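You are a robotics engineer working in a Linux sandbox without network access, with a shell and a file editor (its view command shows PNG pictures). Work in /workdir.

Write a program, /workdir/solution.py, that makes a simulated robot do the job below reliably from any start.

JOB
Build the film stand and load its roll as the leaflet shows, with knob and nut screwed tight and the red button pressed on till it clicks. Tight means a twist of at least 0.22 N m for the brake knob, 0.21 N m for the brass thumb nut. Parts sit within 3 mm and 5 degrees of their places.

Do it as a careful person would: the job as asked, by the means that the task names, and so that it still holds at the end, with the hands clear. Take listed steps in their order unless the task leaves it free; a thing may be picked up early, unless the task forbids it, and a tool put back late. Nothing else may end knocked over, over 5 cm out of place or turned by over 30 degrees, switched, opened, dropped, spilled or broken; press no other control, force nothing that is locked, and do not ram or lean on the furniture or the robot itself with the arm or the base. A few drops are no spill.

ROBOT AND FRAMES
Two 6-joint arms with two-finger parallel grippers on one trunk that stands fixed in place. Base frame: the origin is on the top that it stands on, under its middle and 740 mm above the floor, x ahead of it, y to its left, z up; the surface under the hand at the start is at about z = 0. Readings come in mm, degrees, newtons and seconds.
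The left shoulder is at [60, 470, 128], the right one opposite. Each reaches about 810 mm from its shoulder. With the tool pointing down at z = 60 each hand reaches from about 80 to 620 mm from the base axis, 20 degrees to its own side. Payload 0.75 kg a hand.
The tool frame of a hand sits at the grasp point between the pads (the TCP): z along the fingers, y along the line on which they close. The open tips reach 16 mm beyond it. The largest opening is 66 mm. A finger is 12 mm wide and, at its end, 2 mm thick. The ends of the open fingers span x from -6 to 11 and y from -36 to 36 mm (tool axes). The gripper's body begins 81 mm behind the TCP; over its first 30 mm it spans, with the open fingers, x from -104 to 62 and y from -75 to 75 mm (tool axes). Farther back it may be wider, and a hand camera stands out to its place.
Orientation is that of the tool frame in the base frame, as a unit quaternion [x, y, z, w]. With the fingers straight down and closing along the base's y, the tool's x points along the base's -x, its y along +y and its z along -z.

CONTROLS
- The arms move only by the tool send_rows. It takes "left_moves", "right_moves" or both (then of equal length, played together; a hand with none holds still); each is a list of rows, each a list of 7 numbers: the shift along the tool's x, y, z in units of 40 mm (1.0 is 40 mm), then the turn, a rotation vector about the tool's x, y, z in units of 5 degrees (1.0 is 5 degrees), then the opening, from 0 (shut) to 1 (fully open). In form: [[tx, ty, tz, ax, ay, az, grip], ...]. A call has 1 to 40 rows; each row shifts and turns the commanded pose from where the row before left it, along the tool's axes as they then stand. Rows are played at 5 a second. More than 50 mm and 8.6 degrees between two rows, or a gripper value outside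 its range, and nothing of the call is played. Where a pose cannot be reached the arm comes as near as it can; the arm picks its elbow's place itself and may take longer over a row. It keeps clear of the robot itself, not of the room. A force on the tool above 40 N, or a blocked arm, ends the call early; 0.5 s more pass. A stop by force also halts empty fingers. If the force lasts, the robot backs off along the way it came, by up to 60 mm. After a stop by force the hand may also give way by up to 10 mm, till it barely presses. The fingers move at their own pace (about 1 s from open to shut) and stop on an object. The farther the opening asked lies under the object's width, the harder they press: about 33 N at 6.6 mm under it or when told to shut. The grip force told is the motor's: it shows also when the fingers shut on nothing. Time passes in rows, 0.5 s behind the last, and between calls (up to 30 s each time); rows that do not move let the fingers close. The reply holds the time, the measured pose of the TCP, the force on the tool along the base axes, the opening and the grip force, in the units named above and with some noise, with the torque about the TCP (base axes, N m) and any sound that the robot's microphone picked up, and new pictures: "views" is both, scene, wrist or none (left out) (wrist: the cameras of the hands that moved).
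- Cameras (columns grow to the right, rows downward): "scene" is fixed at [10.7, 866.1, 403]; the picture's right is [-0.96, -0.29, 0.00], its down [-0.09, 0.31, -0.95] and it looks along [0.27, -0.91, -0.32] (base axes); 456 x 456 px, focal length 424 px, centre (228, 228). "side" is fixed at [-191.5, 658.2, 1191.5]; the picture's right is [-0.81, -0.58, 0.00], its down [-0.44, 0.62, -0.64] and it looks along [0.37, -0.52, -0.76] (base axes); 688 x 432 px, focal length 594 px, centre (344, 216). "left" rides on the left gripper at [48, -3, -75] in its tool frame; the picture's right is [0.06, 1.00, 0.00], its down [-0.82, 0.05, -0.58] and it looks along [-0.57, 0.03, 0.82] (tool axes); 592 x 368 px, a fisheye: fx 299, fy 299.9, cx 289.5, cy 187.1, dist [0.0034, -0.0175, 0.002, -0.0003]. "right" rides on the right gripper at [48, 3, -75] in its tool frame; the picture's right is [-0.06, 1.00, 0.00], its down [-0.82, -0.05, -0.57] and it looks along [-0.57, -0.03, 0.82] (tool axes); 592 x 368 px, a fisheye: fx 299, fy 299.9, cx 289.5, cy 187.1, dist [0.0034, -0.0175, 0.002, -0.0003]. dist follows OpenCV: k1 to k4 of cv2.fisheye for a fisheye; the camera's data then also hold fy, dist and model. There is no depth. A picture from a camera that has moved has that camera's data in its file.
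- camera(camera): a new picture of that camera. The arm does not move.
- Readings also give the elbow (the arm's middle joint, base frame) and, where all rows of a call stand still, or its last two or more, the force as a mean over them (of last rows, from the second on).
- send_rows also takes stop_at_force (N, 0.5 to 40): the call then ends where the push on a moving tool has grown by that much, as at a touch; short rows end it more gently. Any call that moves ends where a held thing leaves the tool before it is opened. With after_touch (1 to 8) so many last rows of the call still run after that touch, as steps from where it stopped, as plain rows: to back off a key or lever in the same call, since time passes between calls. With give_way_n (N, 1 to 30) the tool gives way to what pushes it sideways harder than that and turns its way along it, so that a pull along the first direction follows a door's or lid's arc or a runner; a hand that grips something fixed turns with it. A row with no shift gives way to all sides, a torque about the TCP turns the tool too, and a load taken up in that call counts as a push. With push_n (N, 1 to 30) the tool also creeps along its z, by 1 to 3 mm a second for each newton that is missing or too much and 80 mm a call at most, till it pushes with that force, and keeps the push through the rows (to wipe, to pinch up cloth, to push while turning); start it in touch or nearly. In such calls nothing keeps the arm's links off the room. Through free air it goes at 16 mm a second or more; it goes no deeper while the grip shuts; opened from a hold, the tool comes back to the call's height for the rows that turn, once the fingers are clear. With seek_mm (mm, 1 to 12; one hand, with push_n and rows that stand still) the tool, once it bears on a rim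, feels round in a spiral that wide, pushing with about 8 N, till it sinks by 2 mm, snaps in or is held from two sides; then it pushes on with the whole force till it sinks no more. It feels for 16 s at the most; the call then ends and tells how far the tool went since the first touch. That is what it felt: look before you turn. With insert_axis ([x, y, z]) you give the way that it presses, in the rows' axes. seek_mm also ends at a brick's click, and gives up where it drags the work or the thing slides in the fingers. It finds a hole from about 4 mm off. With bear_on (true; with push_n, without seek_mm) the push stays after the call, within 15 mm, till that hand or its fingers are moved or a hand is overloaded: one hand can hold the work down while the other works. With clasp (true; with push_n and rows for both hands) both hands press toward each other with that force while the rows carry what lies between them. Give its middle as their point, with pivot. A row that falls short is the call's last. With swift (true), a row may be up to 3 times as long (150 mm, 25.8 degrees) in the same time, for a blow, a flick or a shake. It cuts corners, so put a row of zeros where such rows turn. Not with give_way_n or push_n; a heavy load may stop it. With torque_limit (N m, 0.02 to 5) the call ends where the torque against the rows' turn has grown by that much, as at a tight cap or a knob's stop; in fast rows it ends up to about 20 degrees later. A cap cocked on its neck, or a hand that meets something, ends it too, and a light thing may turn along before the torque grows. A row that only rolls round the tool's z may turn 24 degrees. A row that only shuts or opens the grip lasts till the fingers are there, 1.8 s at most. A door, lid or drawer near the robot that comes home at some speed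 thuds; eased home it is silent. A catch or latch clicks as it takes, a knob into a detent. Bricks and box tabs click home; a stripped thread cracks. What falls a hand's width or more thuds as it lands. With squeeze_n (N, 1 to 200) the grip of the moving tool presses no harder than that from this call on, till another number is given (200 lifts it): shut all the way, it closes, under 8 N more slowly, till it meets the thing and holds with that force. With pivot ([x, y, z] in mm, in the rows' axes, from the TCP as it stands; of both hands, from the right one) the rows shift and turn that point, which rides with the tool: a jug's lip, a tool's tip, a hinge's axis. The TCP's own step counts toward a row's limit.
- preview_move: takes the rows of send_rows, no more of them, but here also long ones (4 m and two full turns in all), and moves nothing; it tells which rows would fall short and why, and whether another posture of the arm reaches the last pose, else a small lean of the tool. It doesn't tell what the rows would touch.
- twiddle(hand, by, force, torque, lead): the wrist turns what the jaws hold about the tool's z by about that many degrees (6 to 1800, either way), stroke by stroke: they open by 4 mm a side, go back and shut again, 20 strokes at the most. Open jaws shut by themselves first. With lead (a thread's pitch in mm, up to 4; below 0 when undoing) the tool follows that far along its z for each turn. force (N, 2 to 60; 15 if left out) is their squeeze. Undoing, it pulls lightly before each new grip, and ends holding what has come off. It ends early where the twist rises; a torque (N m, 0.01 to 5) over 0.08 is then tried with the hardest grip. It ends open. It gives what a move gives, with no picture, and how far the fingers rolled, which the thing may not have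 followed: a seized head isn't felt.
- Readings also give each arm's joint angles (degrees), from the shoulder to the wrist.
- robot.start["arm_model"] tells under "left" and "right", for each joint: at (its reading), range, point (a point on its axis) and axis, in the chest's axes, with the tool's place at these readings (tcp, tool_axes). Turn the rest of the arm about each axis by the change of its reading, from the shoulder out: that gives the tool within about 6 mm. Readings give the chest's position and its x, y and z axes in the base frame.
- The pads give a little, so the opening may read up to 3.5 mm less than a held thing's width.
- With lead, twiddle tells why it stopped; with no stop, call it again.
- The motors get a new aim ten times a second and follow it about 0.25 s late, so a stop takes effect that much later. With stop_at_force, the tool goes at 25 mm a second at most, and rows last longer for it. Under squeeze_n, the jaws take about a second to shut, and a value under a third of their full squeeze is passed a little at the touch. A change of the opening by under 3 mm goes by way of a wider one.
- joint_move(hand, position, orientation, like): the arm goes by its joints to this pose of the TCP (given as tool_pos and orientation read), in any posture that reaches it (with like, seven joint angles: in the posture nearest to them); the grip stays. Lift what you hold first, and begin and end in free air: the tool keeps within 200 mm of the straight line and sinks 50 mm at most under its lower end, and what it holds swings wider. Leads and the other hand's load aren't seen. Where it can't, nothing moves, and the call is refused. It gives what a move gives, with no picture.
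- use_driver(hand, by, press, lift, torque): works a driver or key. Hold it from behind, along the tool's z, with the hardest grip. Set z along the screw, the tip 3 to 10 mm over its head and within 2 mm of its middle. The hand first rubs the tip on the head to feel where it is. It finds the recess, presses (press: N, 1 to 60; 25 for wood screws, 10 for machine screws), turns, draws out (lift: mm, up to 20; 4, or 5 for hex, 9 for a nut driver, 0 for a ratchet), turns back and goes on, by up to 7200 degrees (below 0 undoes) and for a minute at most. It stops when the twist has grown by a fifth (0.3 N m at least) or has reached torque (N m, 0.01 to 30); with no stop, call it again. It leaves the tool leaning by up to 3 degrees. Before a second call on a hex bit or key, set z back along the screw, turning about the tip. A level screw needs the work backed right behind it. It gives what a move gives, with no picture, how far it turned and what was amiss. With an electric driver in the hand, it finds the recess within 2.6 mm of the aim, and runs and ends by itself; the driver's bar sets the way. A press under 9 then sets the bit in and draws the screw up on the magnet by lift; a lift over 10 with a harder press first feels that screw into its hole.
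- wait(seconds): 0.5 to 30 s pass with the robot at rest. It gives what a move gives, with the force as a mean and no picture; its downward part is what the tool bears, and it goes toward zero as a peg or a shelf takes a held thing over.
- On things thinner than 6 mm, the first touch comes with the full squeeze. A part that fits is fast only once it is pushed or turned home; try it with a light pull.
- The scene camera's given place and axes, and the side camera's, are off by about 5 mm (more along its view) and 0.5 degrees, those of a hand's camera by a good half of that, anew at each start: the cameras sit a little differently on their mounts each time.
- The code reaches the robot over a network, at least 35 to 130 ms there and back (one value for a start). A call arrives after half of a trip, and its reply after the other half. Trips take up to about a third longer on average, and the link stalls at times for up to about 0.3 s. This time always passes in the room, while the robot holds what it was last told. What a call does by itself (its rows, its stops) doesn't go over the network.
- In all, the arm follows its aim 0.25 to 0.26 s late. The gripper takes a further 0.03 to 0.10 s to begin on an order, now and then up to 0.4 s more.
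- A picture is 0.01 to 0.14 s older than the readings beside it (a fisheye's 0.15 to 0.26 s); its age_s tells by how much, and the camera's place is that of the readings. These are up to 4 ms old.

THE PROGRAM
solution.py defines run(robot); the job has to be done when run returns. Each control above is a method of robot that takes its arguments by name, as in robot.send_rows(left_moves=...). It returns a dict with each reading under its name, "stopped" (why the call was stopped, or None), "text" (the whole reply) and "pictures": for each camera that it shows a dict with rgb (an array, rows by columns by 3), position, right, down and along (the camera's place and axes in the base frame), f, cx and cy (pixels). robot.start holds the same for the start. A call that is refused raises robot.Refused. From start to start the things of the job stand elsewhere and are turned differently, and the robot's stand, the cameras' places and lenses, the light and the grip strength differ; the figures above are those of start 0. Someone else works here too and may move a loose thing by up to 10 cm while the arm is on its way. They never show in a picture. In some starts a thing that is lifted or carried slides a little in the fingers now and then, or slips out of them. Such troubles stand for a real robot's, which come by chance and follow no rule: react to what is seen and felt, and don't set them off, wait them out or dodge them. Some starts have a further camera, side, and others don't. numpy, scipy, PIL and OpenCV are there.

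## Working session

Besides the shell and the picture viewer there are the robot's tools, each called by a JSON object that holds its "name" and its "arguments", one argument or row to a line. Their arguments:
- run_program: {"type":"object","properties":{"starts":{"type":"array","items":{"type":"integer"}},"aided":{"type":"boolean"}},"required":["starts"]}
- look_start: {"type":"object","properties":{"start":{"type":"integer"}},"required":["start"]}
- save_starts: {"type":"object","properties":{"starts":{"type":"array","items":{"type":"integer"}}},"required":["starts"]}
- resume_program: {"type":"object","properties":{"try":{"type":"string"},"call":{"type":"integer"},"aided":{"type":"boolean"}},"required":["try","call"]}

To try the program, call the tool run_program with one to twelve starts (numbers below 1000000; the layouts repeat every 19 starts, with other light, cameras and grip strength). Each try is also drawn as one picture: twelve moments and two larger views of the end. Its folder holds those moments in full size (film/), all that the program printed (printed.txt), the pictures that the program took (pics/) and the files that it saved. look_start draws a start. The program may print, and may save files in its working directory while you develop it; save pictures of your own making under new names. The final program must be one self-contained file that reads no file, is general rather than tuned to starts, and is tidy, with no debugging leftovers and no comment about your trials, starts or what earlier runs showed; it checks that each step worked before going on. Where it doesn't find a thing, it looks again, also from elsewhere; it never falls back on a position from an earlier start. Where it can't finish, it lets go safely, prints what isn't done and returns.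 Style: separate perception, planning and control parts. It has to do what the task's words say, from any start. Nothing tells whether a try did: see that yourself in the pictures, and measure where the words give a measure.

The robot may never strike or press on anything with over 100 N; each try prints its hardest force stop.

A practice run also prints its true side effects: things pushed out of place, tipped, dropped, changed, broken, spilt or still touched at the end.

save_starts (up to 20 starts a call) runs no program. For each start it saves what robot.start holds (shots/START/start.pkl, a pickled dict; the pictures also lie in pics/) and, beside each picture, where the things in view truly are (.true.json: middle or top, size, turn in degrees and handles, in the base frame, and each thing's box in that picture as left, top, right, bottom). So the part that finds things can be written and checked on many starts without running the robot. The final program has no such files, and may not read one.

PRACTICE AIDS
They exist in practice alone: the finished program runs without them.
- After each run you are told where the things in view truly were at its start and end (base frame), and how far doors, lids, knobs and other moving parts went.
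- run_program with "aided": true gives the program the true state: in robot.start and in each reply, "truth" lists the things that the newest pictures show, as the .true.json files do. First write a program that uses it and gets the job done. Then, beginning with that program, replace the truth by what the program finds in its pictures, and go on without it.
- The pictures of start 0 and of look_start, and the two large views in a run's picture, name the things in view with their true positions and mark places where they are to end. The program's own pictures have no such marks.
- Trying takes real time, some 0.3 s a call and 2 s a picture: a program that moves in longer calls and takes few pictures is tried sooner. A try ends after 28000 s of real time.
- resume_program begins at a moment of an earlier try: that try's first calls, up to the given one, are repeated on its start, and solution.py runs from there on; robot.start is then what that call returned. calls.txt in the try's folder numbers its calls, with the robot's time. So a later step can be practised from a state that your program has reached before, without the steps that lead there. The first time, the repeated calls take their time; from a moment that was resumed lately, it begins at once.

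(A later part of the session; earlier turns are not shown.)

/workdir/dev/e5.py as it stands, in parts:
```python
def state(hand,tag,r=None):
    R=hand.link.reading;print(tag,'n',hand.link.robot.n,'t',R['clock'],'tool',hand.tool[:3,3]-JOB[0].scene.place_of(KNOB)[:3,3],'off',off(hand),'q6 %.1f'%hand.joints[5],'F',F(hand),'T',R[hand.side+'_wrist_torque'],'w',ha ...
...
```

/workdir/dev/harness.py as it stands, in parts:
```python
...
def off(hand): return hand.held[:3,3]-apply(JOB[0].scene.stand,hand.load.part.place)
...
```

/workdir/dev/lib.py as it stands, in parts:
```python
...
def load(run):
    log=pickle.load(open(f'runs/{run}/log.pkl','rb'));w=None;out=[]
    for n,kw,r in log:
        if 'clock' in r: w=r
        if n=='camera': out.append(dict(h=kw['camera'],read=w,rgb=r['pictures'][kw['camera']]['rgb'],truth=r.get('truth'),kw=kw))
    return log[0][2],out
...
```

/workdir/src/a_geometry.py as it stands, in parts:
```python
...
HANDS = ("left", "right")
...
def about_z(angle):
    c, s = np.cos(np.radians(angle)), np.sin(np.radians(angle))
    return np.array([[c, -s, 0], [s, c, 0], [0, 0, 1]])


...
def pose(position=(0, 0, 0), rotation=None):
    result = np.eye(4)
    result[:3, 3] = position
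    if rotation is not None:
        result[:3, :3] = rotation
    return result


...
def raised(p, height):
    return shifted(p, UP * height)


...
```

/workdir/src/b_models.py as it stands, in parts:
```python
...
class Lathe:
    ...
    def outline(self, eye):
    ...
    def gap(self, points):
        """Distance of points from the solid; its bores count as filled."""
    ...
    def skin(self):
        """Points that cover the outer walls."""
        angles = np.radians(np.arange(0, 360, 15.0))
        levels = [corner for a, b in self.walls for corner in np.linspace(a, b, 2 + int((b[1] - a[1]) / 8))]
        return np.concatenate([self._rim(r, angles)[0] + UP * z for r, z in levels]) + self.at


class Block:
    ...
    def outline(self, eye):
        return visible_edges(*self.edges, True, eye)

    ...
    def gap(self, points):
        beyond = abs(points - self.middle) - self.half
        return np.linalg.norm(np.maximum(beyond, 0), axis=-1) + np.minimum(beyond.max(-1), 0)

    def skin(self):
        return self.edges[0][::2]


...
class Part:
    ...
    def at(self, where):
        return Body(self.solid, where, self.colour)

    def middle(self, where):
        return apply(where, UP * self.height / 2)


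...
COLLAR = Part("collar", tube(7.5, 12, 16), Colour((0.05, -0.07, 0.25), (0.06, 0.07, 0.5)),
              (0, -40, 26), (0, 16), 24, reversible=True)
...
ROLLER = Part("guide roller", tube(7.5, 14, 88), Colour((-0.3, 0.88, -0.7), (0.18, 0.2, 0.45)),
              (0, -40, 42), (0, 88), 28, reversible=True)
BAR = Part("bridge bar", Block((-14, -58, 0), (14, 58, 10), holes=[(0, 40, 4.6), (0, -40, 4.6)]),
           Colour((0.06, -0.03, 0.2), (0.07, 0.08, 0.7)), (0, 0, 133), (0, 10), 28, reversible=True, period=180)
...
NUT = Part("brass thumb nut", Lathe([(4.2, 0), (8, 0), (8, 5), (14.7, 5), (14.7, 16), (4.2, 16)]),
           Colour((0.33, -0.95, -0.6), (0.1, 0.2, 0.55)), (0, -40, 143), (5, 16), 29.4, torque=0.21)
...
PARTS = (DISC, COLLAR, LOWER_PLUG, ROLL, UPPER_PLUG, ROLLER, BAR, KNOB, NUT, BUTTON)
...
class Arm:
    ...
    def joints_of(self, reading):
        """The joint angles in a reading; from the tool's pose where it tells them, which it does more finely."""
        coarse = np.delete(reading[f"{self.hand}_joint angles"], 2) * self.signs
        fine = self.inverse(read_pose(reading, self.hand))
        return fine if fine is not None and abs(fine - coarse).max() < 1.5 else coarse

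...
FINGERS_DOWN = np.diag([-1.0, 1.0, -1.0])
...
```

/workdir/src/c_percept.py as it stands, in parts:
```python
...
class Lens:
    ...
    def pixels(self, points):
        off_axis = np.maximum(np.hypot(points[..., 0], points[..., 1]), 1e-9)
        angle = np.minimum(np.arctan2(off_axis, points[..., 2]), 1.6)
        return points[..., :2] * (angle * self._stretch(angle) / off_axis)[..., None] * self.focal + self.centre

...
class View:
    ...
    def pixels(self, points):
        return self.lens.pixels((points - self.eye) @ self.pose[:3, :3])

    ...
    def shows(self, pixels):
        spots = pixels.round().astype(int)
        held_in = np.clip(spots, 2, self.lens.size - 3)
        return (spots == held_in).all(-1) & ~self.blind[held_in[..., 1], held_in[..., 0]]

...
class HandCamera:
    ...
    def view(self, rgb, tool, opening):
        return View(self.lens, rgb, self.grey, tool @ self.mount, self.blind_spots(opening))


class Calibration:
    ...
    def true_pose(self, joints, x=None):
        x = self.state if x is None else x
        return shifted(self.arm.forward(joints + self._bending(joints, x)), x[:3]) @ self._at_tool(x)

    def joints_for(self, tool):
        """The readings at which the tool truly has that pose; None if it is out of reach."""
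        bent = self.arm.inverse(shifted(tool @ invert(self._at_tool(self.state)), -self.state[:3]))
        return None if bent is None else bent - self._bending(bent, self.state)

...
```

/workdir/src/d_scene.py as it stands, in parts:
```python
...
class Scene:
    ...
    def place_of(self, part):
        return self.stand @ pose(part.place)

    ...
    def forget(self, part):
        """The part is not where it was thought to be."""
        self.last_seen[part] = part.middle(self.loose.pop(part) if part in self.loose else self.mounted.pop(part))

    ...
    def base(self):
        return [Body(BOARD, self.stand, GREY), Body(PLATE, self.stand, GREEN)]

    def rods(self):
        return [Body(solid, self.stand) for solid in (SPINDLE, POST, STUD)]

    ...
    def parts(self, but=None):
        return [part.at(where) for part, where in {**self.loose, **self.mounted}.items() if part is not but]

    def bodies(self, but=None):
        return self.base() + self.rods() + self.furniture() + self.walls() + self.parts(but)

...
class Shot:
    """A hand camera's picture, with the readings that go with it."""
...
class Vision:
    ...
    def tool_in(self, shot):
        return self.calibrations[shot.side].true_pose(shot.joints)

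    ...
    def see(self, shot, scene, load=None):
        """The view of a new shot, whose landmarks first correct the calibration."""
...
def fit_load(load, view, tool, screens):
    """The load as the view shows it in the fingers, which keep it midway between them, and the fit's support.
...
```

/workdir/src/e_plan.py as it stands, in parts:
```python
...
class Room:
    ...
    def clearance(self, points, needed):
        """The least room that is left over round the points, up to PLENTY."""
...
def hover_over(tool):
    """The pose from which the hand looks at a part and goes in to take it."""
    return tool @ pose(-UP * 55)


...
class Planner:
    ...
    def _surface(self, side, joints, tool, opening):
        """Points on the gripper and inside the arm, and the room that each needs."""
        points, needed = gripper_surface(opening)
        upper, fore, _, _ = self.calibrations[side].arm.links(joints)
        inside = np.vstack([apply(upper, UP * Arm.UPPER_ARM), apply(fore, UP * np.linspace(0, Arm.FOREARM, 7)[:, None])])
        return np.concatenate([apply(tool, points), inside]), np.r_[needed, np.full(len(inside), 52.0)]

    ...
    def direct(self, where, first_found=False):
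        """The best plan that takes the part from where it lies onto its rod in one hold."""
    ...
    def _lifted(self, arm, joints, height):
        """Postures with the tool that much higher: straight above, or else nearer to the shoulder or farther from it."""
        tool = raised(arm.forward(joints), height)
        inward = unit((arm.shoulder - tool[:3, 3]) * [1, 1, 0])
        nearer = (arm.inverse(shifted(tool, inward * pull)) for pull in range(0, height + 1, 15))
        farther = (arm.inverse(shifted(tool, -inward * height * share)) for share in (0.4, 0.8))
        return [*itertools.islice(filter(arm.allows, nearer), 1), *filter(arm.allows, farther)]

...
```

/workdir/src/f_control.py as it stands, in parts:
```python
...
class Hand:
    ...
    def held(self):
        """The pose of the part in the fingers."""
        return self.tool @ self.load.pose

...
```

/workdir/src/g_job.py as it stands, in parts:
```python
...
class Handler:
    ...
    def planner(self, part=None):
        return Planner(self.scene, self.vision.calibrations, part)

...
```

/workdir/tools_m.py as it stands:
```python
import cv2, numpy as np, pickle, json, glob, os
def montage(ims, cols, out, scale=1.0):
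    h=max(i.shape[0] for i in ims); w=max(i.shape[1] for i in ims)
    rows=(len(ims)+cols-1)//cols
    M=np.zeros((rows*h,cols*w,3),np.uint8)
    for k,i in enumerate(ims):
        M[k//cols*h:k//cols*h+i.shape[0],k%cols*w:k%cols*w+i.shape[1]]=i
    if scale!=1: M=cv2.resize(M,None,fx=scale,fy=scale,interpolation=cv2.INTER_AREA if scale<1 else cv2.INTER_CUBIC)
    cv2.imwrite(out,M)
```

```bash
cd /workdir && cat > dev/off.py <<'EOF'
import sys,pickle,json,glob,time,os,io,zlib; sys.path[:0]=['.']
from tools_m import montage
for _f in sorted(glob.glob('/workdir/src/*.py')): exec(compile(open(_f).read(),_f,'exec'))
np.set_printoptions(precision=2,suppress=True,linewidth=170)
def log_of(run):
    f=open(f'runs/{run}/log.pkl','rb');out=[]
    while True:
        try: out.append(pickle.load(f))
        except EOFError: return out
class U_(pickle.Unpickler):
    def persistent_load(s,k):
        return {'part':lambda:next(p for p in PARTS if p.name==k[1]),'robot':lambda:None,'cls':lambda:globals()[k[1]]}[k[0]]()
def cp(run,n): return U_(io.BytesIO(zlib.decompress(open('runs/%s/cp_%d.z'%(run,n),'rb').read()))).load()
def draw(view,bodies,centre=None,size=70,zoom=5,gamma=1):
    im=view.rgb[...,::-1].copy()
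    if gamma!=1: im=(255*(im/255.)**gamma).astype(np.uint8)
    u0=np.zeros(2)
    if centre is not None:
        u0=view.pixels(np.array(centre,float)).round()-size//2;M=np.float32([[zoom,0,-zoom*u0[0]+(zoom-1)/2],[0,zoom,-zoom*u0[1]+(zoom-1)/2]])
        im=cv2.warpAffine(im,M,(size*zoom,size*zoom),flags=cv2.INTER_CUBIC)
    else: zoom=1
    for b in bodies:
        e=b.outline(view.eye);e=e[view.shows(view.pixels(e.points))]
        for q,s in zip(view.pixels(e.points),e.silhouette): cv2.circle(im,tuple(np.clip((q-u0)*zoom+(zoom-1)/2,-9,9999).round().astype(int).tolist()),1 if zoom>1 else 0,(0,255,255) if s else (255,0,255),-1)
    return cv2.rotate(im,cv2.ROTATE_180)
def shot_at(job,log,n):
    name,kw,r=log[n];assert name=='camera',name;side=kw['camera'];read=r if 'clock' in r else log[n-1][2]
    return Shot(side,r['pictures'][side]['rgb'],job.vision.arms[side].joints_of(read),read[side+'_width'])
EOF
cat > tmp/u1.py <<'EOF'
exec(open('dev/off.py').read())
job=cp('019_start7',348);pl=job.planner()
for side in HANDS:
    for spin in range(0,360,60):
        tool=pose(raised(job.scene.place_of(NUT),23)[:3,3],about_z(spin)@FINGERS_DOWN);q=pl.calibrations[side].joints_for(tool)
        print(side,spin,q,pl.calibrations[side].joints_for(raised(tool,10)),None if q is None else pl.room.clearance(*pl._surface(side,q,tool,45)))
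print(job.scene.stand[:3,3],[c.state[:14] for c in pl.calibrations.values()])
for run,a,b in (('019_start8',327,343),('019_start8',453,465),('019_start5',345,359),('019_start5',492,502),('019_start7',309,323)):
    log=log_of(run);print(run)
    for n in range(a,b):
        name,kw,r=log[n];s=[k for k in kw if k.endswith('_moves')];s=s[0][:-6] if s else kw.get('hand')
        print(' ',n,name[:5],s[0],np.array(r[s+'_tool_pos']),'q6 %.1f'%r[s+'_joint angles'][6],'F',np.array(r[s+'_wrist_force']),'T',np.array(r[s+'_wrist_torque']),r[s+'_width'])
EOF
python3 tmp/u1.py; grep -n -B6 -A3 "RECOVER" runs/019_start6/trace.txt | cut -c1-200 | head -40
```

```text
left 0 None None None
left 60 None None None
left 120 None None None
left 180 None None None
left 240 None None None
left 300 None None None
right 0 None None None
right 60 None None None
right 120 [ 51.49  52.37  17.99  -1.68 111.9  -67.7 ] None 5.898828651178108
right 180 [  51.4    51.18   20.32   -1.57  110.56 -127.75] None 5.5
right 240 [ 51.27  51.58  19.52  -1.33 110.95 172.2 ] None 5.5
right 300 [ 51.24  53.67  15.41  -1.21 113.17 112.21] None 5.506024561939312
[404.15   4.95   0.  ] [array([ 0.18,  0.82, -0.26,  1.23, -0.11,  0.29, -1.3 ,  1.62, -0.82,  0.  , -0.1 , -0.03, -0.12, -0.01]), array([-0.11, -2.2 ,  0.62,  0.37,  0.35, -0.33,  1.45, -2.1 , -0.44, -0.03,  0.02, -0.04, -0.2 , -0.01])]
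019_start8
  327 send_ l [352.   41.7 165.1] q6 142.3 F [ 14.8 -21.9   5.6] T [ 0.33  0.07 -0.01] 61.2
  328 send_ l [352.   41.4 165.3] q6 142.5 F [ 5.1 -6.8  0.1] T [-0.11 -0.08  0.01] 35.4
  329 send_ l [352.   43.7 164.6] q6 -23.5 F [  7.9 -10.7   6.9] T [ 0.33  0.3  -0.17] 35.4
  330 send_ l [352.   43.7 164.6] q6 -26.2 F [ 2.1 -4.7  3.6] T [0.33 0.14 0.19] 35.4
  331 send_ l [352.1  43.7 164.6] q6 -30.8 F [-3.   2.6  1.2] T [-0.02 -0.14  0.29] 35.4
  332 send_ l [352.2  43.7 164.6] q6 -35.7 F [  7.6 -11.1   5.8] T [0.4  0.22 0.28] 35.4
  333 send_ l [352.3  43.7 164.6] q6 -40.3 F [  7.3 -12.1   4.7] T [0.44 0.27 0.3 ] 35.4
  334 send_ l [352.4  43.7 164.5] q6 -45.3 F [ 10.6 -15.9   8.3] T [0.51 0.23 0.33] 35.4
  335 send_ l [352.4  43.7 164.6] q6 -50.0 F [-5.5  5.2  0.2] T [-0.02 -0.09  0.35] 35.4
  336 send_ l [352.5  43.7 164.5] q6 -54.8 F [ 3.5 -5.7  2.5] T [0.38 0.21 0.36] 35.4
  337 send_ l [352.4  43.6 164.6] q6 -59.8 F [ 4.9 -8.1  2.4] T [0.46 0.23 0.37] 35.4
  338 send_ l [352.5  43.6 164.6] q6 -64.7 F [ 3.6 -5.6  3. ] T [0.42 0.19 0.39] 35.4
  339 send_ l [352.5  43.5 164.6] q6 -69.5 F [ 2.8 -4.4  0.9] T [0.32 0.16 0.4 ] 35.4
  340 send_ l [352.6  43.5 164.6] q6 -74.9 F [ 2.4 -6.4  2.2] T [0.18 0.28 0.38] 35.4
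  341 send_ l [352.7  43.4 164.6] q6 -79.4 F [ 4.4 -5.8  4.1] T [0.29 0.28 0.44] 35.4
  342 joint l [352.7  43.4 164.6] q6 -79.4 F [-0.1 -0.2 -0.4] T [0.11 0.06 0.  ] 35.4
019_start8
  453 send_ r [353.6 -43.4 166.5] q6 -142.1 F [13.4 19.9  4.2] T [-0.18  0.27  0.02] 45.2
  454 send_ r [354.2 -45.8 167.2] q6 -142.5 F [ 8.2 11.9  1.1] T [-0.32  0.31  0.  ] 28.2
  455 send_ r [354.6 -45.6 166.9] q6 1.4 F [1.1 2.2 1.9] T [-0.28 -0.08 -0.29] 28.6
  456 send_ r [354.9 -45.2 166.8] q6 3.4 F [4.1 5.  2.2] T [-0.05  0.25  0.19] 28.2
  457 send_ r [354.9 -45.4 166.6] q6 7.4 F [10.8 13.6  9.5] T [-0.15  0.36  0.37] 28.6
  458 send_ r [354.4 -46.  166.5] q6 12.2 F [ 1.  -0.9  2. ] T [0.   0.26 0.34] 28.6
  459 send_ r [353.6 -46.5 166.4] q6 16.9 F [ 0.7 -1.2  0.6] T [0.1  0.13 0.41] 28.9
  460 send_ r [352.2 -46.7 166.8] q6 23.4 F [-3.7 -4.7  1.7] T [0.17 0.03 0.17] 28.6
  461 send_ r [351.3 -46.8 166.8] q6 27.3 F [-11.  -16.3  -0.2] T [0.23 0.03 0.35] 28.2
  462 send_ r [350.3 -46.8 166.7] q6 32.1 F [-2.7 -3.6  4.4] T [-0.24  0.29  0.35] 27.9
  463 send_ r [349.4 -46.8 166.7] q6 36.7 F [-1.5 -1.4  5.9] T [-0.28  0.26  0.45] 27.9
  464 joint r [349.3 -46.9 166.7] q6 36.6 F [-2.4 -3.2  1. ] T [ 0.32 -0.06  0.04] 27.9
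019_start5
  345 send_ l [352.   41.8 164.6] q6 142.6 F [ 13.2 -19.7   4.7] T [ 0.32  0.05 -0.04] 60.5
  346 send_ l [353.6  41.9 163.8] q6 143.1 F [ 12.8 -17.3   1. ] T [ 0.25  0.28 -0.02] 35.6
  347 send_ l [351.8  44.2 163.7] q6 38.9 F [-8.8 13.6 -4.3] T [-0.39 -0.07 -0.2 ] 35.6
  348 send_ l [351.8  44.3 163.7] q6 36.6 F [ 3.  -4.7  2.9] T [ 0.24 -0.02  0.23] 35.6
  349 send_ l [351.9  44.4 163.7] q6 31.8 F [-5.5  6.8  0.8] T [ 0.02 -0.34  0.23] 35.6
  350 send_ l [352.   44.5 163.6] q6 27.0 F [ 5.4 -8.1  6.3] T [0.55 0.   0.26] 35.6
  351 send_ l [352.1  44.7 163.6] q6 21.9 F [-3.   4.  -0.2] T [ 0.05 -0.16  0.26] 35.6
  352 send_ l [352.1  44.8 163.5] q6 17.2 F [ 0.5 -2.5  3.8] T [0.27 0.06 0.27] 35.6
  353 send_ l [352.2  44.9 163.5] q6 12.5 F [-2.3  3.1 -0.1] T [ 0.05 -0.21  0.34] 35.6
  354 send_ l [352.4  45.  163.5] q6 7.6 F [-6.8  8.7 -0.1] T [-0.12 -0.34  0.39] 35.6
  355 send_ l [352.5  45.1 163.4] q6 2.8 F [-0.2  0.1  0.1] T [ 0.15 -0.14  0.35] 35.6
  356 send_ l [352.6  45.2 163.4] q6 -2.0 F [-3.7  2.9 -1.3] T [-0.01 -0.15  0.43] 35.6
  357 send_ l [352.7  45.5 163.4] q6 -6.9 F [-3.3  4.7  0.3] T [-0.07 -0.28  0.45] 35.6
  358 joint l [352.7  45.4 163.4] q6 -7.0 F [ 2.9 -5.2  1.6] T [ 0.23 -0.01 -0.01] 35.6
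019_start5
  492 send_ r [349.8 -40.7 167.9] q6 -142.1 F [14.3 19.9  7.3] T [-0.45  0.05  0.02] 45.8
  493 send_ r [354.1 -47.5 167.9] q6 -141.9 F [-2.9 -8.6 -0.5] T [0.06 0.   0.  ] 28.8
  494 send_ r [354.9 -47.1 167.5] q6 75.8 F [-8.1 -9.4 -0.8] T [ 0.19 -0.22 -0.08] 28.5
  495 send_ r [354.9 -47.1 167.5] q6 78.0 F [-1.3 -0.1  0.7] T [-0.17  0.02  0.34] 28.5
  496 send_ r [354.4 -46.7 167.5] q6 83.3 F [2.9 5.3 4. ] T [-0.33  0.12  0.31] 29.0
  497 send_ r [353.6 -46.  167.5] q6 88.4 F [4.5 5.1 4.1] T [-0.3   0.17  0.25] 29.0
  498 send_ r [352.9 -44.7 167.6] q6 94.2 F [-12.4 -15.5  -4.7] T [ 0.45 -0.06  0.1 ] 28.3
  499 send_ r [355.1 -40.9 167.6] q6 131.6 F [-1.4 -0.9  0.2] T [ 0.23 -0.26 -0.42] 22.5
  500 send_ r [355.3 -40.4 167.7] q6 133.2 F [-1.  -2.4 -0.2] T [-0.18  0.15  0.11] 21.9
  501 send_ r [361.4 -41.5 167.9] q6 153.6 F [ 3.3  2.  -0.2] T [-0.05  0.04  0.06] 15.4
019_start7
  309 send_ l [400.9  34.7 163.9] q6 142.2 F [ 19.2 -22.1   6.1] T [0.24 0.14 0.01] 61.2
  310 send_ l [400.3  35.3 164. ] q6 142.5 F [-14.8  19.3 -13.8] T [-0.34 -0.21 -0.01] 35.1
  311 send_ l [400.6  35.3 163.4] q6 -31.2 F [ 12.4 -14.8   9. ] T [ 0.12  0.31 -0.17] 35.1
  312 send_ l [400.5  35.4 163.4] q6 -33.4 F [-13.4  16.5  -5.5] T [-0.21 -0.28  0.25] 35.1
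  313 send_ l [400.6  35.3 163.4] q6 -38.2 F [ 4.3 -6.4  3.9] T [-0.09  0.17  0.22] 35.1
  314 send_ l [400.5  35.3 163.4] q6 -43.1 F [-3.   2.4  0.5] T [-0.3  -0.02  0.21] 35.1
  315 send_ l [400.5  35.5 163.4] q6 -48.2 F [-12.2  15.4  -4.1] T [-0.13 -0.09  0.24] 35.1
  316 send_ l [400.6  35.4 163.3] q6 -53.0 F [ 14.4 -18.9  10. ] T [0.32 0.65 0.29] 35.1
  317 send_ l [400.6  35.4 163.3] q6 -57.8 F [ 5.7 -7.9  3.8] T [-0.07  0.17  0.31] 35.1
  318 send_ l [400.6  35.4 163.3] q6 -62.5 F [ 10.5 -13.4   8.7] T [ 0.37 -0.1   0.36] 35.1
  319 send_ l [400.6  35.3 163.3] q6 -67.6 F [  8.5 -10.    5.8] T [-0.1   0.2   0.32] 35.1
  320 send_ l [400.7  35.3 163.3] q6 -72.6 F [ 10.3 -15.    9.2] T [ 0.25 -0.17  0.44] 35.1
  321 send_ l [400.6  35.4 163.3] q6 -77.2 F [-1.7  1.7 -0.2] T [0.01 0.26 0.38] 35.1
  322 joint l [400.6  35.4 163.3] q6 -77.3 F [-3.7  6.3 -0.8] T [ 0.04 -0.16  0.05] 35.1
58-   enter n159 True off [-0.   0.4 79.2] fit 91.0 F [  8.6 -18.9   2.6]
59-   release n161 [1.  0.6 0.8] [-2.8  5.3  2.5]
60-CP 164 advance guide roller t 312.3 cpu 44 14:12:29
61-   find_on_rod n166 0.0 true ([304.0, -40.0, 86.0], 0)
62-CP 166 advance bridge bar t 313.4 cpu 44 14:12:32
63-   plan left b0 h8 c2.3 
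64:RECOVER n166 <run_path>.Trouble: there is no clear route
65-CP 168 advance bridge bar t 316.9 cpu 45 14:12:36
66-   plan left b0 h8 c2.3 
67:RECOVER n168 <run_path>.Trouble: there is no clear route
68-CP 171 advance bridge bar t 321.3 cpu 45 14:12:41
69-   plan left b0 h8 c2.3 
70:RECOVER n171 <run_path>.Trouble: there is no clear route
71-CP 174 advance bridge bar t 325.2 cpu 46 14:12:46
72-   plan left b0 h8 c2.3 
73:RECOVER n174 <run_path>.Trouble: there is no clear route
74-CP 176 advance bridge bar t 327.7 cpu 47 14:12:49
75-   plan left b0 h8 c2.3 
76:RECOVER n176 <run_path>.Trouble: there is no clear route
77-CP 178 advance bridge bar t 330.5 cpu 48 14:12:52
78-   plan left b0 h8 c2.3 
79:RECOVER n178 <run_path>.Trouble: there is no clear route
80-CP 180 advance bridge bar t 333.2 cpu 48 14:12:56
81-   plan left b0 h8 c2.3 
82:RECOVER n180 <run_path>.Trouble: there is no clear route
83-END n183 cpu 49 MB 191 14:13:04
```

```bash
cd /workdir && cat > tmp/u2.py <<'EOF'
exec(open('dev/off.py').read())
job=cp('019_start6',166);pl=job.planner(BAR);t=time.time();plan=pl.direct(job.scene.loose[BAR]);print(time.time()-t)
h=job.hands[plan.side];end=h.joints_for(hover_over(plan.tool));print(h.joints,end,h.tool[:3,3],hover_over(plan.tool),job.parked)
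pl=job.planner();arm=h.arm
for k,foot in enumerate((h.joints,end)):
    for height in (0,25,50,80,120,170,230):
        tops=pl._lifted(arm,foot,height) if height else [foot]
        out=[]
        for top in tops:
            tool=pl.calibrations[plan.side].true_pose(top);pts,need=pl._surface(plan.side,top,tool,66)
            gaps=[(b.gap(pts)-need).min() for b in job.scene.bodies()];i=int(np.argmin(gaps))
            out.append((tool[:3,3].round().tolist(),round(gaps[i],1),i))
        print(k,height,out)
print([(i,type(b.solid).__name__,b.skin().mean(0).round().tolist()) for i,b in enumerate(job.scene.bodies())][:14])
EOF
python3 tmp/u2.py
```

```text
0.22290468215942383
[-64.14  26.09  55.4   -0.53  74.66  -3.59] [ -86.02   12.31  103.58    9.62   63.73 -119.25] [305.29 -40.6  235.17] [[ -0.86  -0.47   0.19 120.09]
 [ -0.48   0.88  -0.01  71.97]
 [ -0.16  -0.1   -0.98  82.51]
 [  0.     0.     0.     1.  ]] {'right'}
0 0 [([305.0, -41.0, 235.0], np.float64(69.1), 3)]
0 25 [([305.0, -40.0, 260.0], np.float64(92.5), 3), ([310.0, -49.0, 260.0], np.float64(92.4), 3), ([314.0, -58.0, 260.0], np.float64(93.2), 3)]
0 50 [([305.0, -40.0, 285.0], np.float64(116.5), 3)]
0 80 [([299.0, -26.0, 315.0], np.float64(130.4), 7)]
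0 120 [([286.0, 1.0, 355.0], np.float64(111.9), 12)]
0 170 [([267.0, 42.0, 404.0], np.float64(67.8), 12)]
0 230 [([228.0, 123.0, 464.0], np.float64(41.9), 12)]
1 0 [([120.0, 72.0, 83.0], np.float64(4.5), 7)]
1 25 [([120.0, 72.0, 108.0], np.float64(4.7), 7), ([122.0, 62.0, 108.0], np.float64(1.3), 7), ([123.0, 53.0, 108.0], np.float64(-2.1), 7)]
1 50 [([121.0, 72.0, 133.0], np.float64(4.8), 7), ([123.0, 53.0, 133.0], np.float64(-2.0), 7), ([126.0, 33.0, 133.0], np.float64(-8.5), 7)]
1 80 [([121.0, 73.0, 163.0], np.float64(5.0), 7), ([125.0, 41.0, 163.0], np.float64(-6.5), 7), ([129.0, 10.0, 163.0], np.float64(-17.1), 7)]
1 120 [([121.0, 73.0, 203.0], np.float64(5.2), 7), ([127.0, 26.0, 203.0], np.float64(-12.4), 7), ([134.0, -21.0, 203.0], np.float64(-27.4), 7)]
1 170 [([121.0, 74.0, 253.0], np.float64(5.6), 7), ([130.0, 7.0, 253.0], np.float64(-19.7), 7)]
1 230 [([121.0, 75.0, 313.0], np.float64(6.0), 7)]
[(0, 'Slab', [285.0, -2.0, 6.0]), (1, 'Slab', [305.0, 1.0, 19.0]), (2, 'Lathe', [306.0, 41.0, 95.0]), (3, 'Lathe', [306.0, -39.0, 101.0]), (4, 'Lathe', [266.0, -74.0, 49.0]), (5, 'Lathe', [366.0, 171.0, 19.0]), (6, 'Slab', [567.0, -15.0, 114.0]), (7, 'Lathe', [-0.0, 0.0, 345.0]), (8, 'Lathe', [60.0, 470.0, 67.0]), (9, 'Lathe', [60.0, -470.0, 67.0]), (10, 'Block', [704.0, -57.0, 450.0]), (11, 'Block', [129.0, -653.0, 430.0]), (12, 'Block', [520.0, -34.0, 790.0]), (13, 'Lathe', [168.0, 210.0, 25.0])]
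```

View /workdir/start0/pics/000_side.png

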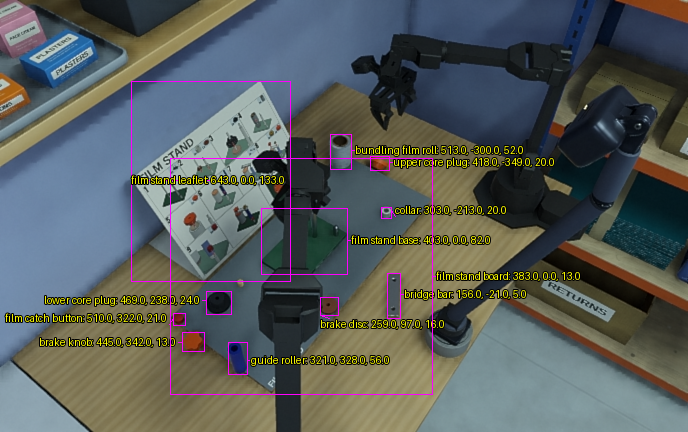

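```bash
cd /workdir && cat > tmp/u3.py <<'EOF'
exec(open('dev/off.py').read())
ims=[]
for run,n0,n1 in (('019_start5',155,167),('019_start8',165,177),('019_start7',168,180)):
    job=cp(run,n0);log=log_of(run);plan=job.planner(ROLLER).direct(job.scene.loose[ROLLER]);job.scene.forget(ROLLER)
    shot=shot_at(job,log,n1);v=job.vision.see(shot,job.scene,plan.load);tool=job.vision.tool_in(shot)
    ld,s=fit_load(plan.load,v,tool,job.scene.rods());held=tool@ld.pose
    tr={t['name']:t for t in log[n1][2]['truth']}
    print(run,s,'mid',ROLLER.middle(held)-job.scene.place_of(ROLLER)[:3,3],'axis',np.degrees(held[:2,2]),tr['guide roller'],tr['film stand base']['centre'] if 'film stand base' in tr else '')
    ims.append(draw(v,[ROLLER.at(held)]+job.scene.rods()+job.scene.base()+job.scene.parts(),held[:3,3]+[0,0,15],size=200,zoom=3,gamma=.7))
montage(ims,3,'tmp/u3.png')
EOF
python3 tmp/u3.py; grep -A8 "advance guide" runs/019_start6/trace.txt | cut -c1-170|head -9
```

```text
019_start5 0.9238937422356169 mid [ -3.33  -1.18 168.71] axis [0.39 0.23] {'name': 'guide roller', 'centre': [350.0, -41.0, 210.0], 'size': [28.0, 28.0, 88.0], 'yaw': -51.0, 'tilt': 0, 'foot_top_z': [166.0, 255.0]} [353.0, 0.0, 82.0]
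019_start8 0.9510129795821194 mid [ -1.11   1.31 168.31] axis [ 0.29 -0.47] {'name': 'guide roller', 'centre': [351.0, -38.0, 210.0], 'size': [28.0, 28.0, 88.0], 'yaw': -63.0, 'tilt': 0, 'foot_top_z': [166.0, 254.0]} [353.0, 0.0, 82.0]
019_start7 0.75587065467734 mid [ -1.72   0.66 165.06] axis [ 1.31 -0.57] {'name': 'guide roller', 'centre': [401.0, -39.0, 207.0], 'size': [28.0, 28.0, 88.0], 'yaw': -113.0, 'tilt': 1, 'foot_top_z': [162.0, 251.0]} [403.0, 0.0, 82.0]
CP 141 advance guide roller t 263.6 cpu 40 14:11:03
   plan left b-24 h60 c2.1 
   close_in n145 ok guide roller [152.9 276.2  55. ] t0 true ([150.0, 276.0, 56.0], 0)
   grip n149 w 26.8/28.0 miss [ 0.   0.5 -0.7]
   fit_load n153 0.93 b-24 h59 moved [-0.5 -0.3  0.7 -0.4  0.2  0. ] reg True true ([302.0, -39.0, 209.0], 0)
   settle n158 miss [-0.6  0.4 -2. ]
   enter n159 True off [-0.   0.4 79.2] fit 91.0 F [  8.6 -18.9   2.6]
   release n161 [1.  0.6 0.8] [-2.8  5.3  2.5]
CP 164 advance guide roller t 312.3 cpu 44 14:12:29
```

View /workdir/tmp/u3.png

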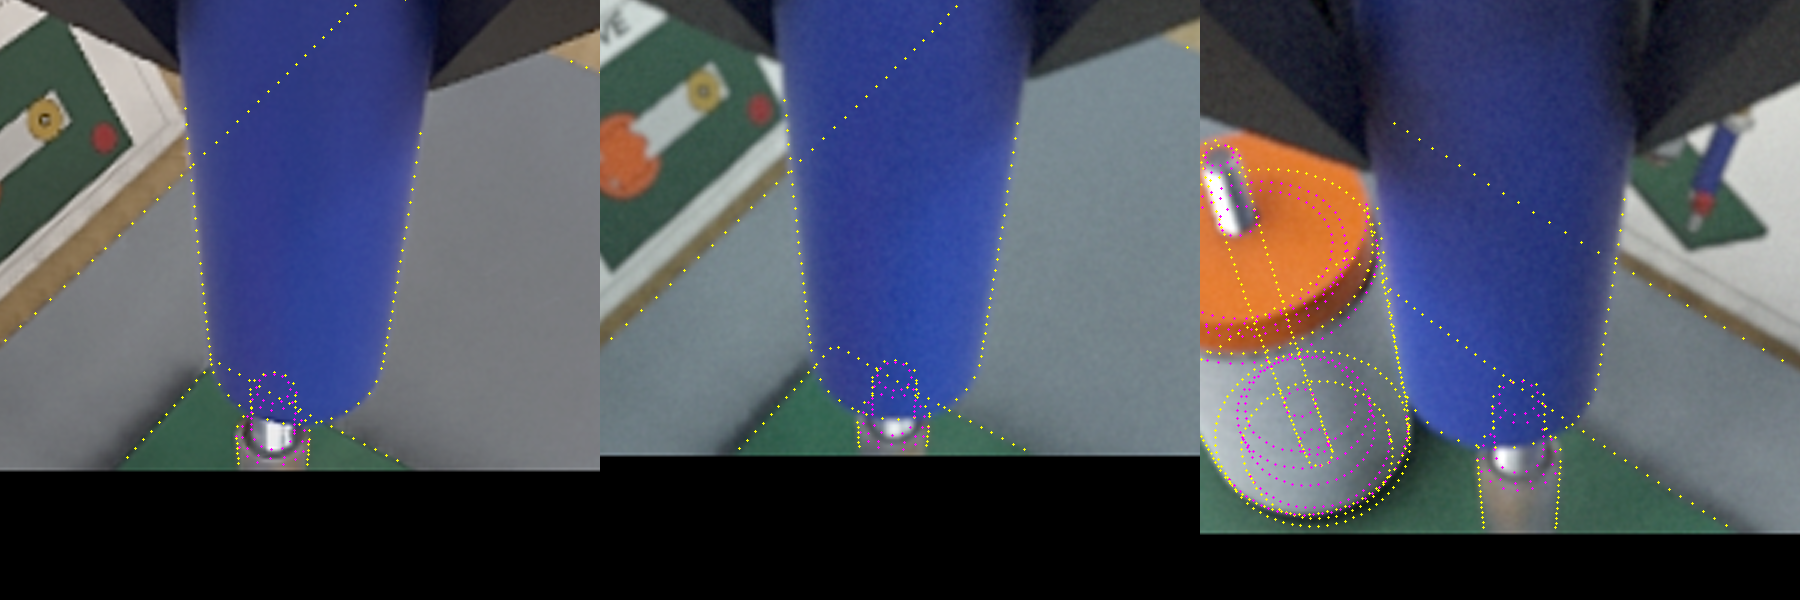

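```bash
cd /workdir && grep -A16 "CP 155 advance guide" runs/019_start5/trace.txt | grep settle; grep -A8 "CP 165 advance guide" runs/019_start8/trace.txt | grep settle;  grep -A8 "CP 73 advance collar" runs/019_start8/trace.txt | grep settle; cat > tmp/u4.py <<'EOF'
exec(open('dev/off.py').read())
for run,n0,n1,n2,P in (('019_start5',155,167,176,ROLLER),('019_start8',165,177,187,ROLLER),('019_start8',73,85,94,COLLAR)):
    job=cp(run,n0);log=log_of(run);plan=job.planner(P).direct(job.scene.loose[P]);job.scene.forget(P)
    shot=shot_at(job,log,n1);v=job.vision.see(shot,job.scene,plan.load);tool=job.vision.tool_in(shot)
    ld,s=fit_load(plan.load,v,tool,job.scene.rods());h=job.hands[plan.side];h.load=ld;print(run)
    for n in range(n1+1,n2):
        name,kw,r=log[n];job.link.reading=r;H=h.held;print(n,name,len(kw.get(h.side+'_moves',[])),H[:3,3]-job.scene.place_of(P)[:3,3],np.degrees(H[:2,2]),h.joints,np.array(r[h.side+'_wrist_force']))
EOF
python3 tmp/u4.py
```

```text
   settle n172 miss [ 1.4  2.5 -7.6]
   settle n185 miss [2.5 2.6 2.1]
   settle n198 miss [-4.9 -3.6 11.8]
   settle n182 miss [ 2.1  2.7 -7.8]
   settle n90 miss [-3.4  2.3 -8.4]
019_start5
168 send_rows 5 [ -0.48  -0.95 101.24] [ 0.35 -0.32] [-59.84  33.45  45.5   -0.78  77.7   -2.1 ] [ 11.  -16.6   3.5]
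169 send_rows 5 [-1.48 -1.01 93.74] [-0.1  -0.11] [-60.06  32.27  49.1   -0.51  74.87  -2.08] [ 12.8 -23.9   6.9]
170 send_rows 5 [ -7.08  -4.6  109.21] [-0.33  1.19] [-60.56  31.4   47.94  -0.78  75.67  -2.47] [  9.  -17.8  10.4]
171 send_rows 5 [ -3.64  -4.   109.11] [-0.14  1.2 ] [-60.18  31.89  47.09  -0.89  76.12  -2.62] [  7.  -15.1  12.9]
172 send_rows 5 [ 1.47  2.44 90.26] [ 0.39 -0.81] [-59.62  32.88  48.5   -0.54  75.72  -2.18] [ 11.5 -20.4   7.2]
173 send_rows 8 [ 3.01  0.25 89.91] [-0.5   1.19] [-59.49  30.63  52.99  -0.76  71.3   -2.23] [  6.1 -11.8  15. ]
174 send_rows 2 [ 2.12  2.3  90.14] [ 0.2  -0.42] [-59.55  32.39  49.48  -0.58  74.8   -2.15] [-10.6  15.1  -5.6]
175 send_rows 2 [ 0.91  4.18 87.4 ] [-1.22  0.7 ] [-60.06  29.44  55.46   0.71  70.11  -3.67] [ 4.6 -4.9  9.4]
019_start8
178 send_rows 4 [  0.64   0.97 101.03] [ 0.26 -0.78] [-59.21  33.44  44.93  -2.13  78.32  -1.41] [ 15.8 -24.8   6.6]
179 send_rows 5 [ 2.88 -0.42 97.09] [-0.27 -0.03] [-59.06  32.51  47.53  -2.25  75.71  -0.96] [ 14.2 -23.6   7.6]
180 send_rows 5 [ -7.71  -7.22 109.34] [-0.32  1.25] [-60.08  31.72  46.83  -2.62  76.08  -1.48] [  9.5 -19.9  12.1]
181 send_rows 5 [ -4.2   -4.56 109.02] [-0.26  1.29] [-59.6   31.51  47.25  -2.75  75.87  -1.35] [  7.  -16.4  13.6]
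182 send_rows 5 [ 2.15  2.7  90.27] [ 0.16 -0.32] [-58.9   31.94  49.7   -2.36  74.59  -1.22] [ 11.7 -20.7   9.1]
183 send_rows 8 [ 3.25  1.5  89.87] [-0.73  0.99] [-58.9   30.21  53.14  -2.29  71.29  -1.16] [  7.6 -11.9  15. ]
184 send_rows 2 [ 2.21  3.58 89.89] [-0.03 -0.38] [-58.92  31.64  50.3   -2.23  74.24  -1.07] [-9.9 16.3 -6.7]
185 send_rows 2 [-2.3   5.04 65.6 ] [-0.84 -2.74] [-60.31  32.14  53.74   0.31  71.99  -2.73] [ 10.3 -17.6   7.6]
186 joint_move 0 [-2.21  5.04 65.1 ] [-0.84 -2.74] [-60.3   32.14  53.83   0.31  71.9   -2.72] [-5.6  8.1 -6.4]
019_start8
86 send_rows 5 [  0.23   0.46 121.37] [0.05 0.34] [54.5  24.9  67.44  2.74 75.6  -4.19] [10.9 15.8  4.2]
87 send_rows 5 [ -1.8    0.85 112.54] [ 0.03 -0.07] [54.62 24.53 69.77  2.96 73.28 -4.21] [0.3 0.7 5. ]
88 send_rows 5 [  7.72  -4.34 125.31] [-1.19 -0.78] [53.72 23.57 69.05  2.23 73.67 -3.54] [ 6.1  4.8 16.8]
89 send_rows 5 [  4.91  -1.05 123.96] [-1.2  -1.09] [54.07 23.62 69.26  2.53 73.16 -4.2 ] [ 5.4  1.4 19.6]
90 send_rows 5 [ -3.38   2.32 105.57] [0.53 0.89] [54.93 25.6  69.25  2.77 73.81 -3.91] [ 0.9 -0.7  9.2]
91 send_rows 8 [ -3.     2.69 103.58] [-0.2  -0.85] [54.72 24.28 72.01  3.29 70.53 -4.52] [ 1.9  2.3 22.3]
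92 send_rows 2 [ -3.67   0.91 103.8 ] [0.48 0.07] [54.67 24.78 71.01  3.29 72.17 -4.4 ] [-5.1 -8.5  0.1]
93 send_rows 2 [-0.59  0.19 31.71] [1.68 4.58] [55.12 31.2  73.89  1.26 67.27 -2.17] [-2.2 -9.6  5.7]
```

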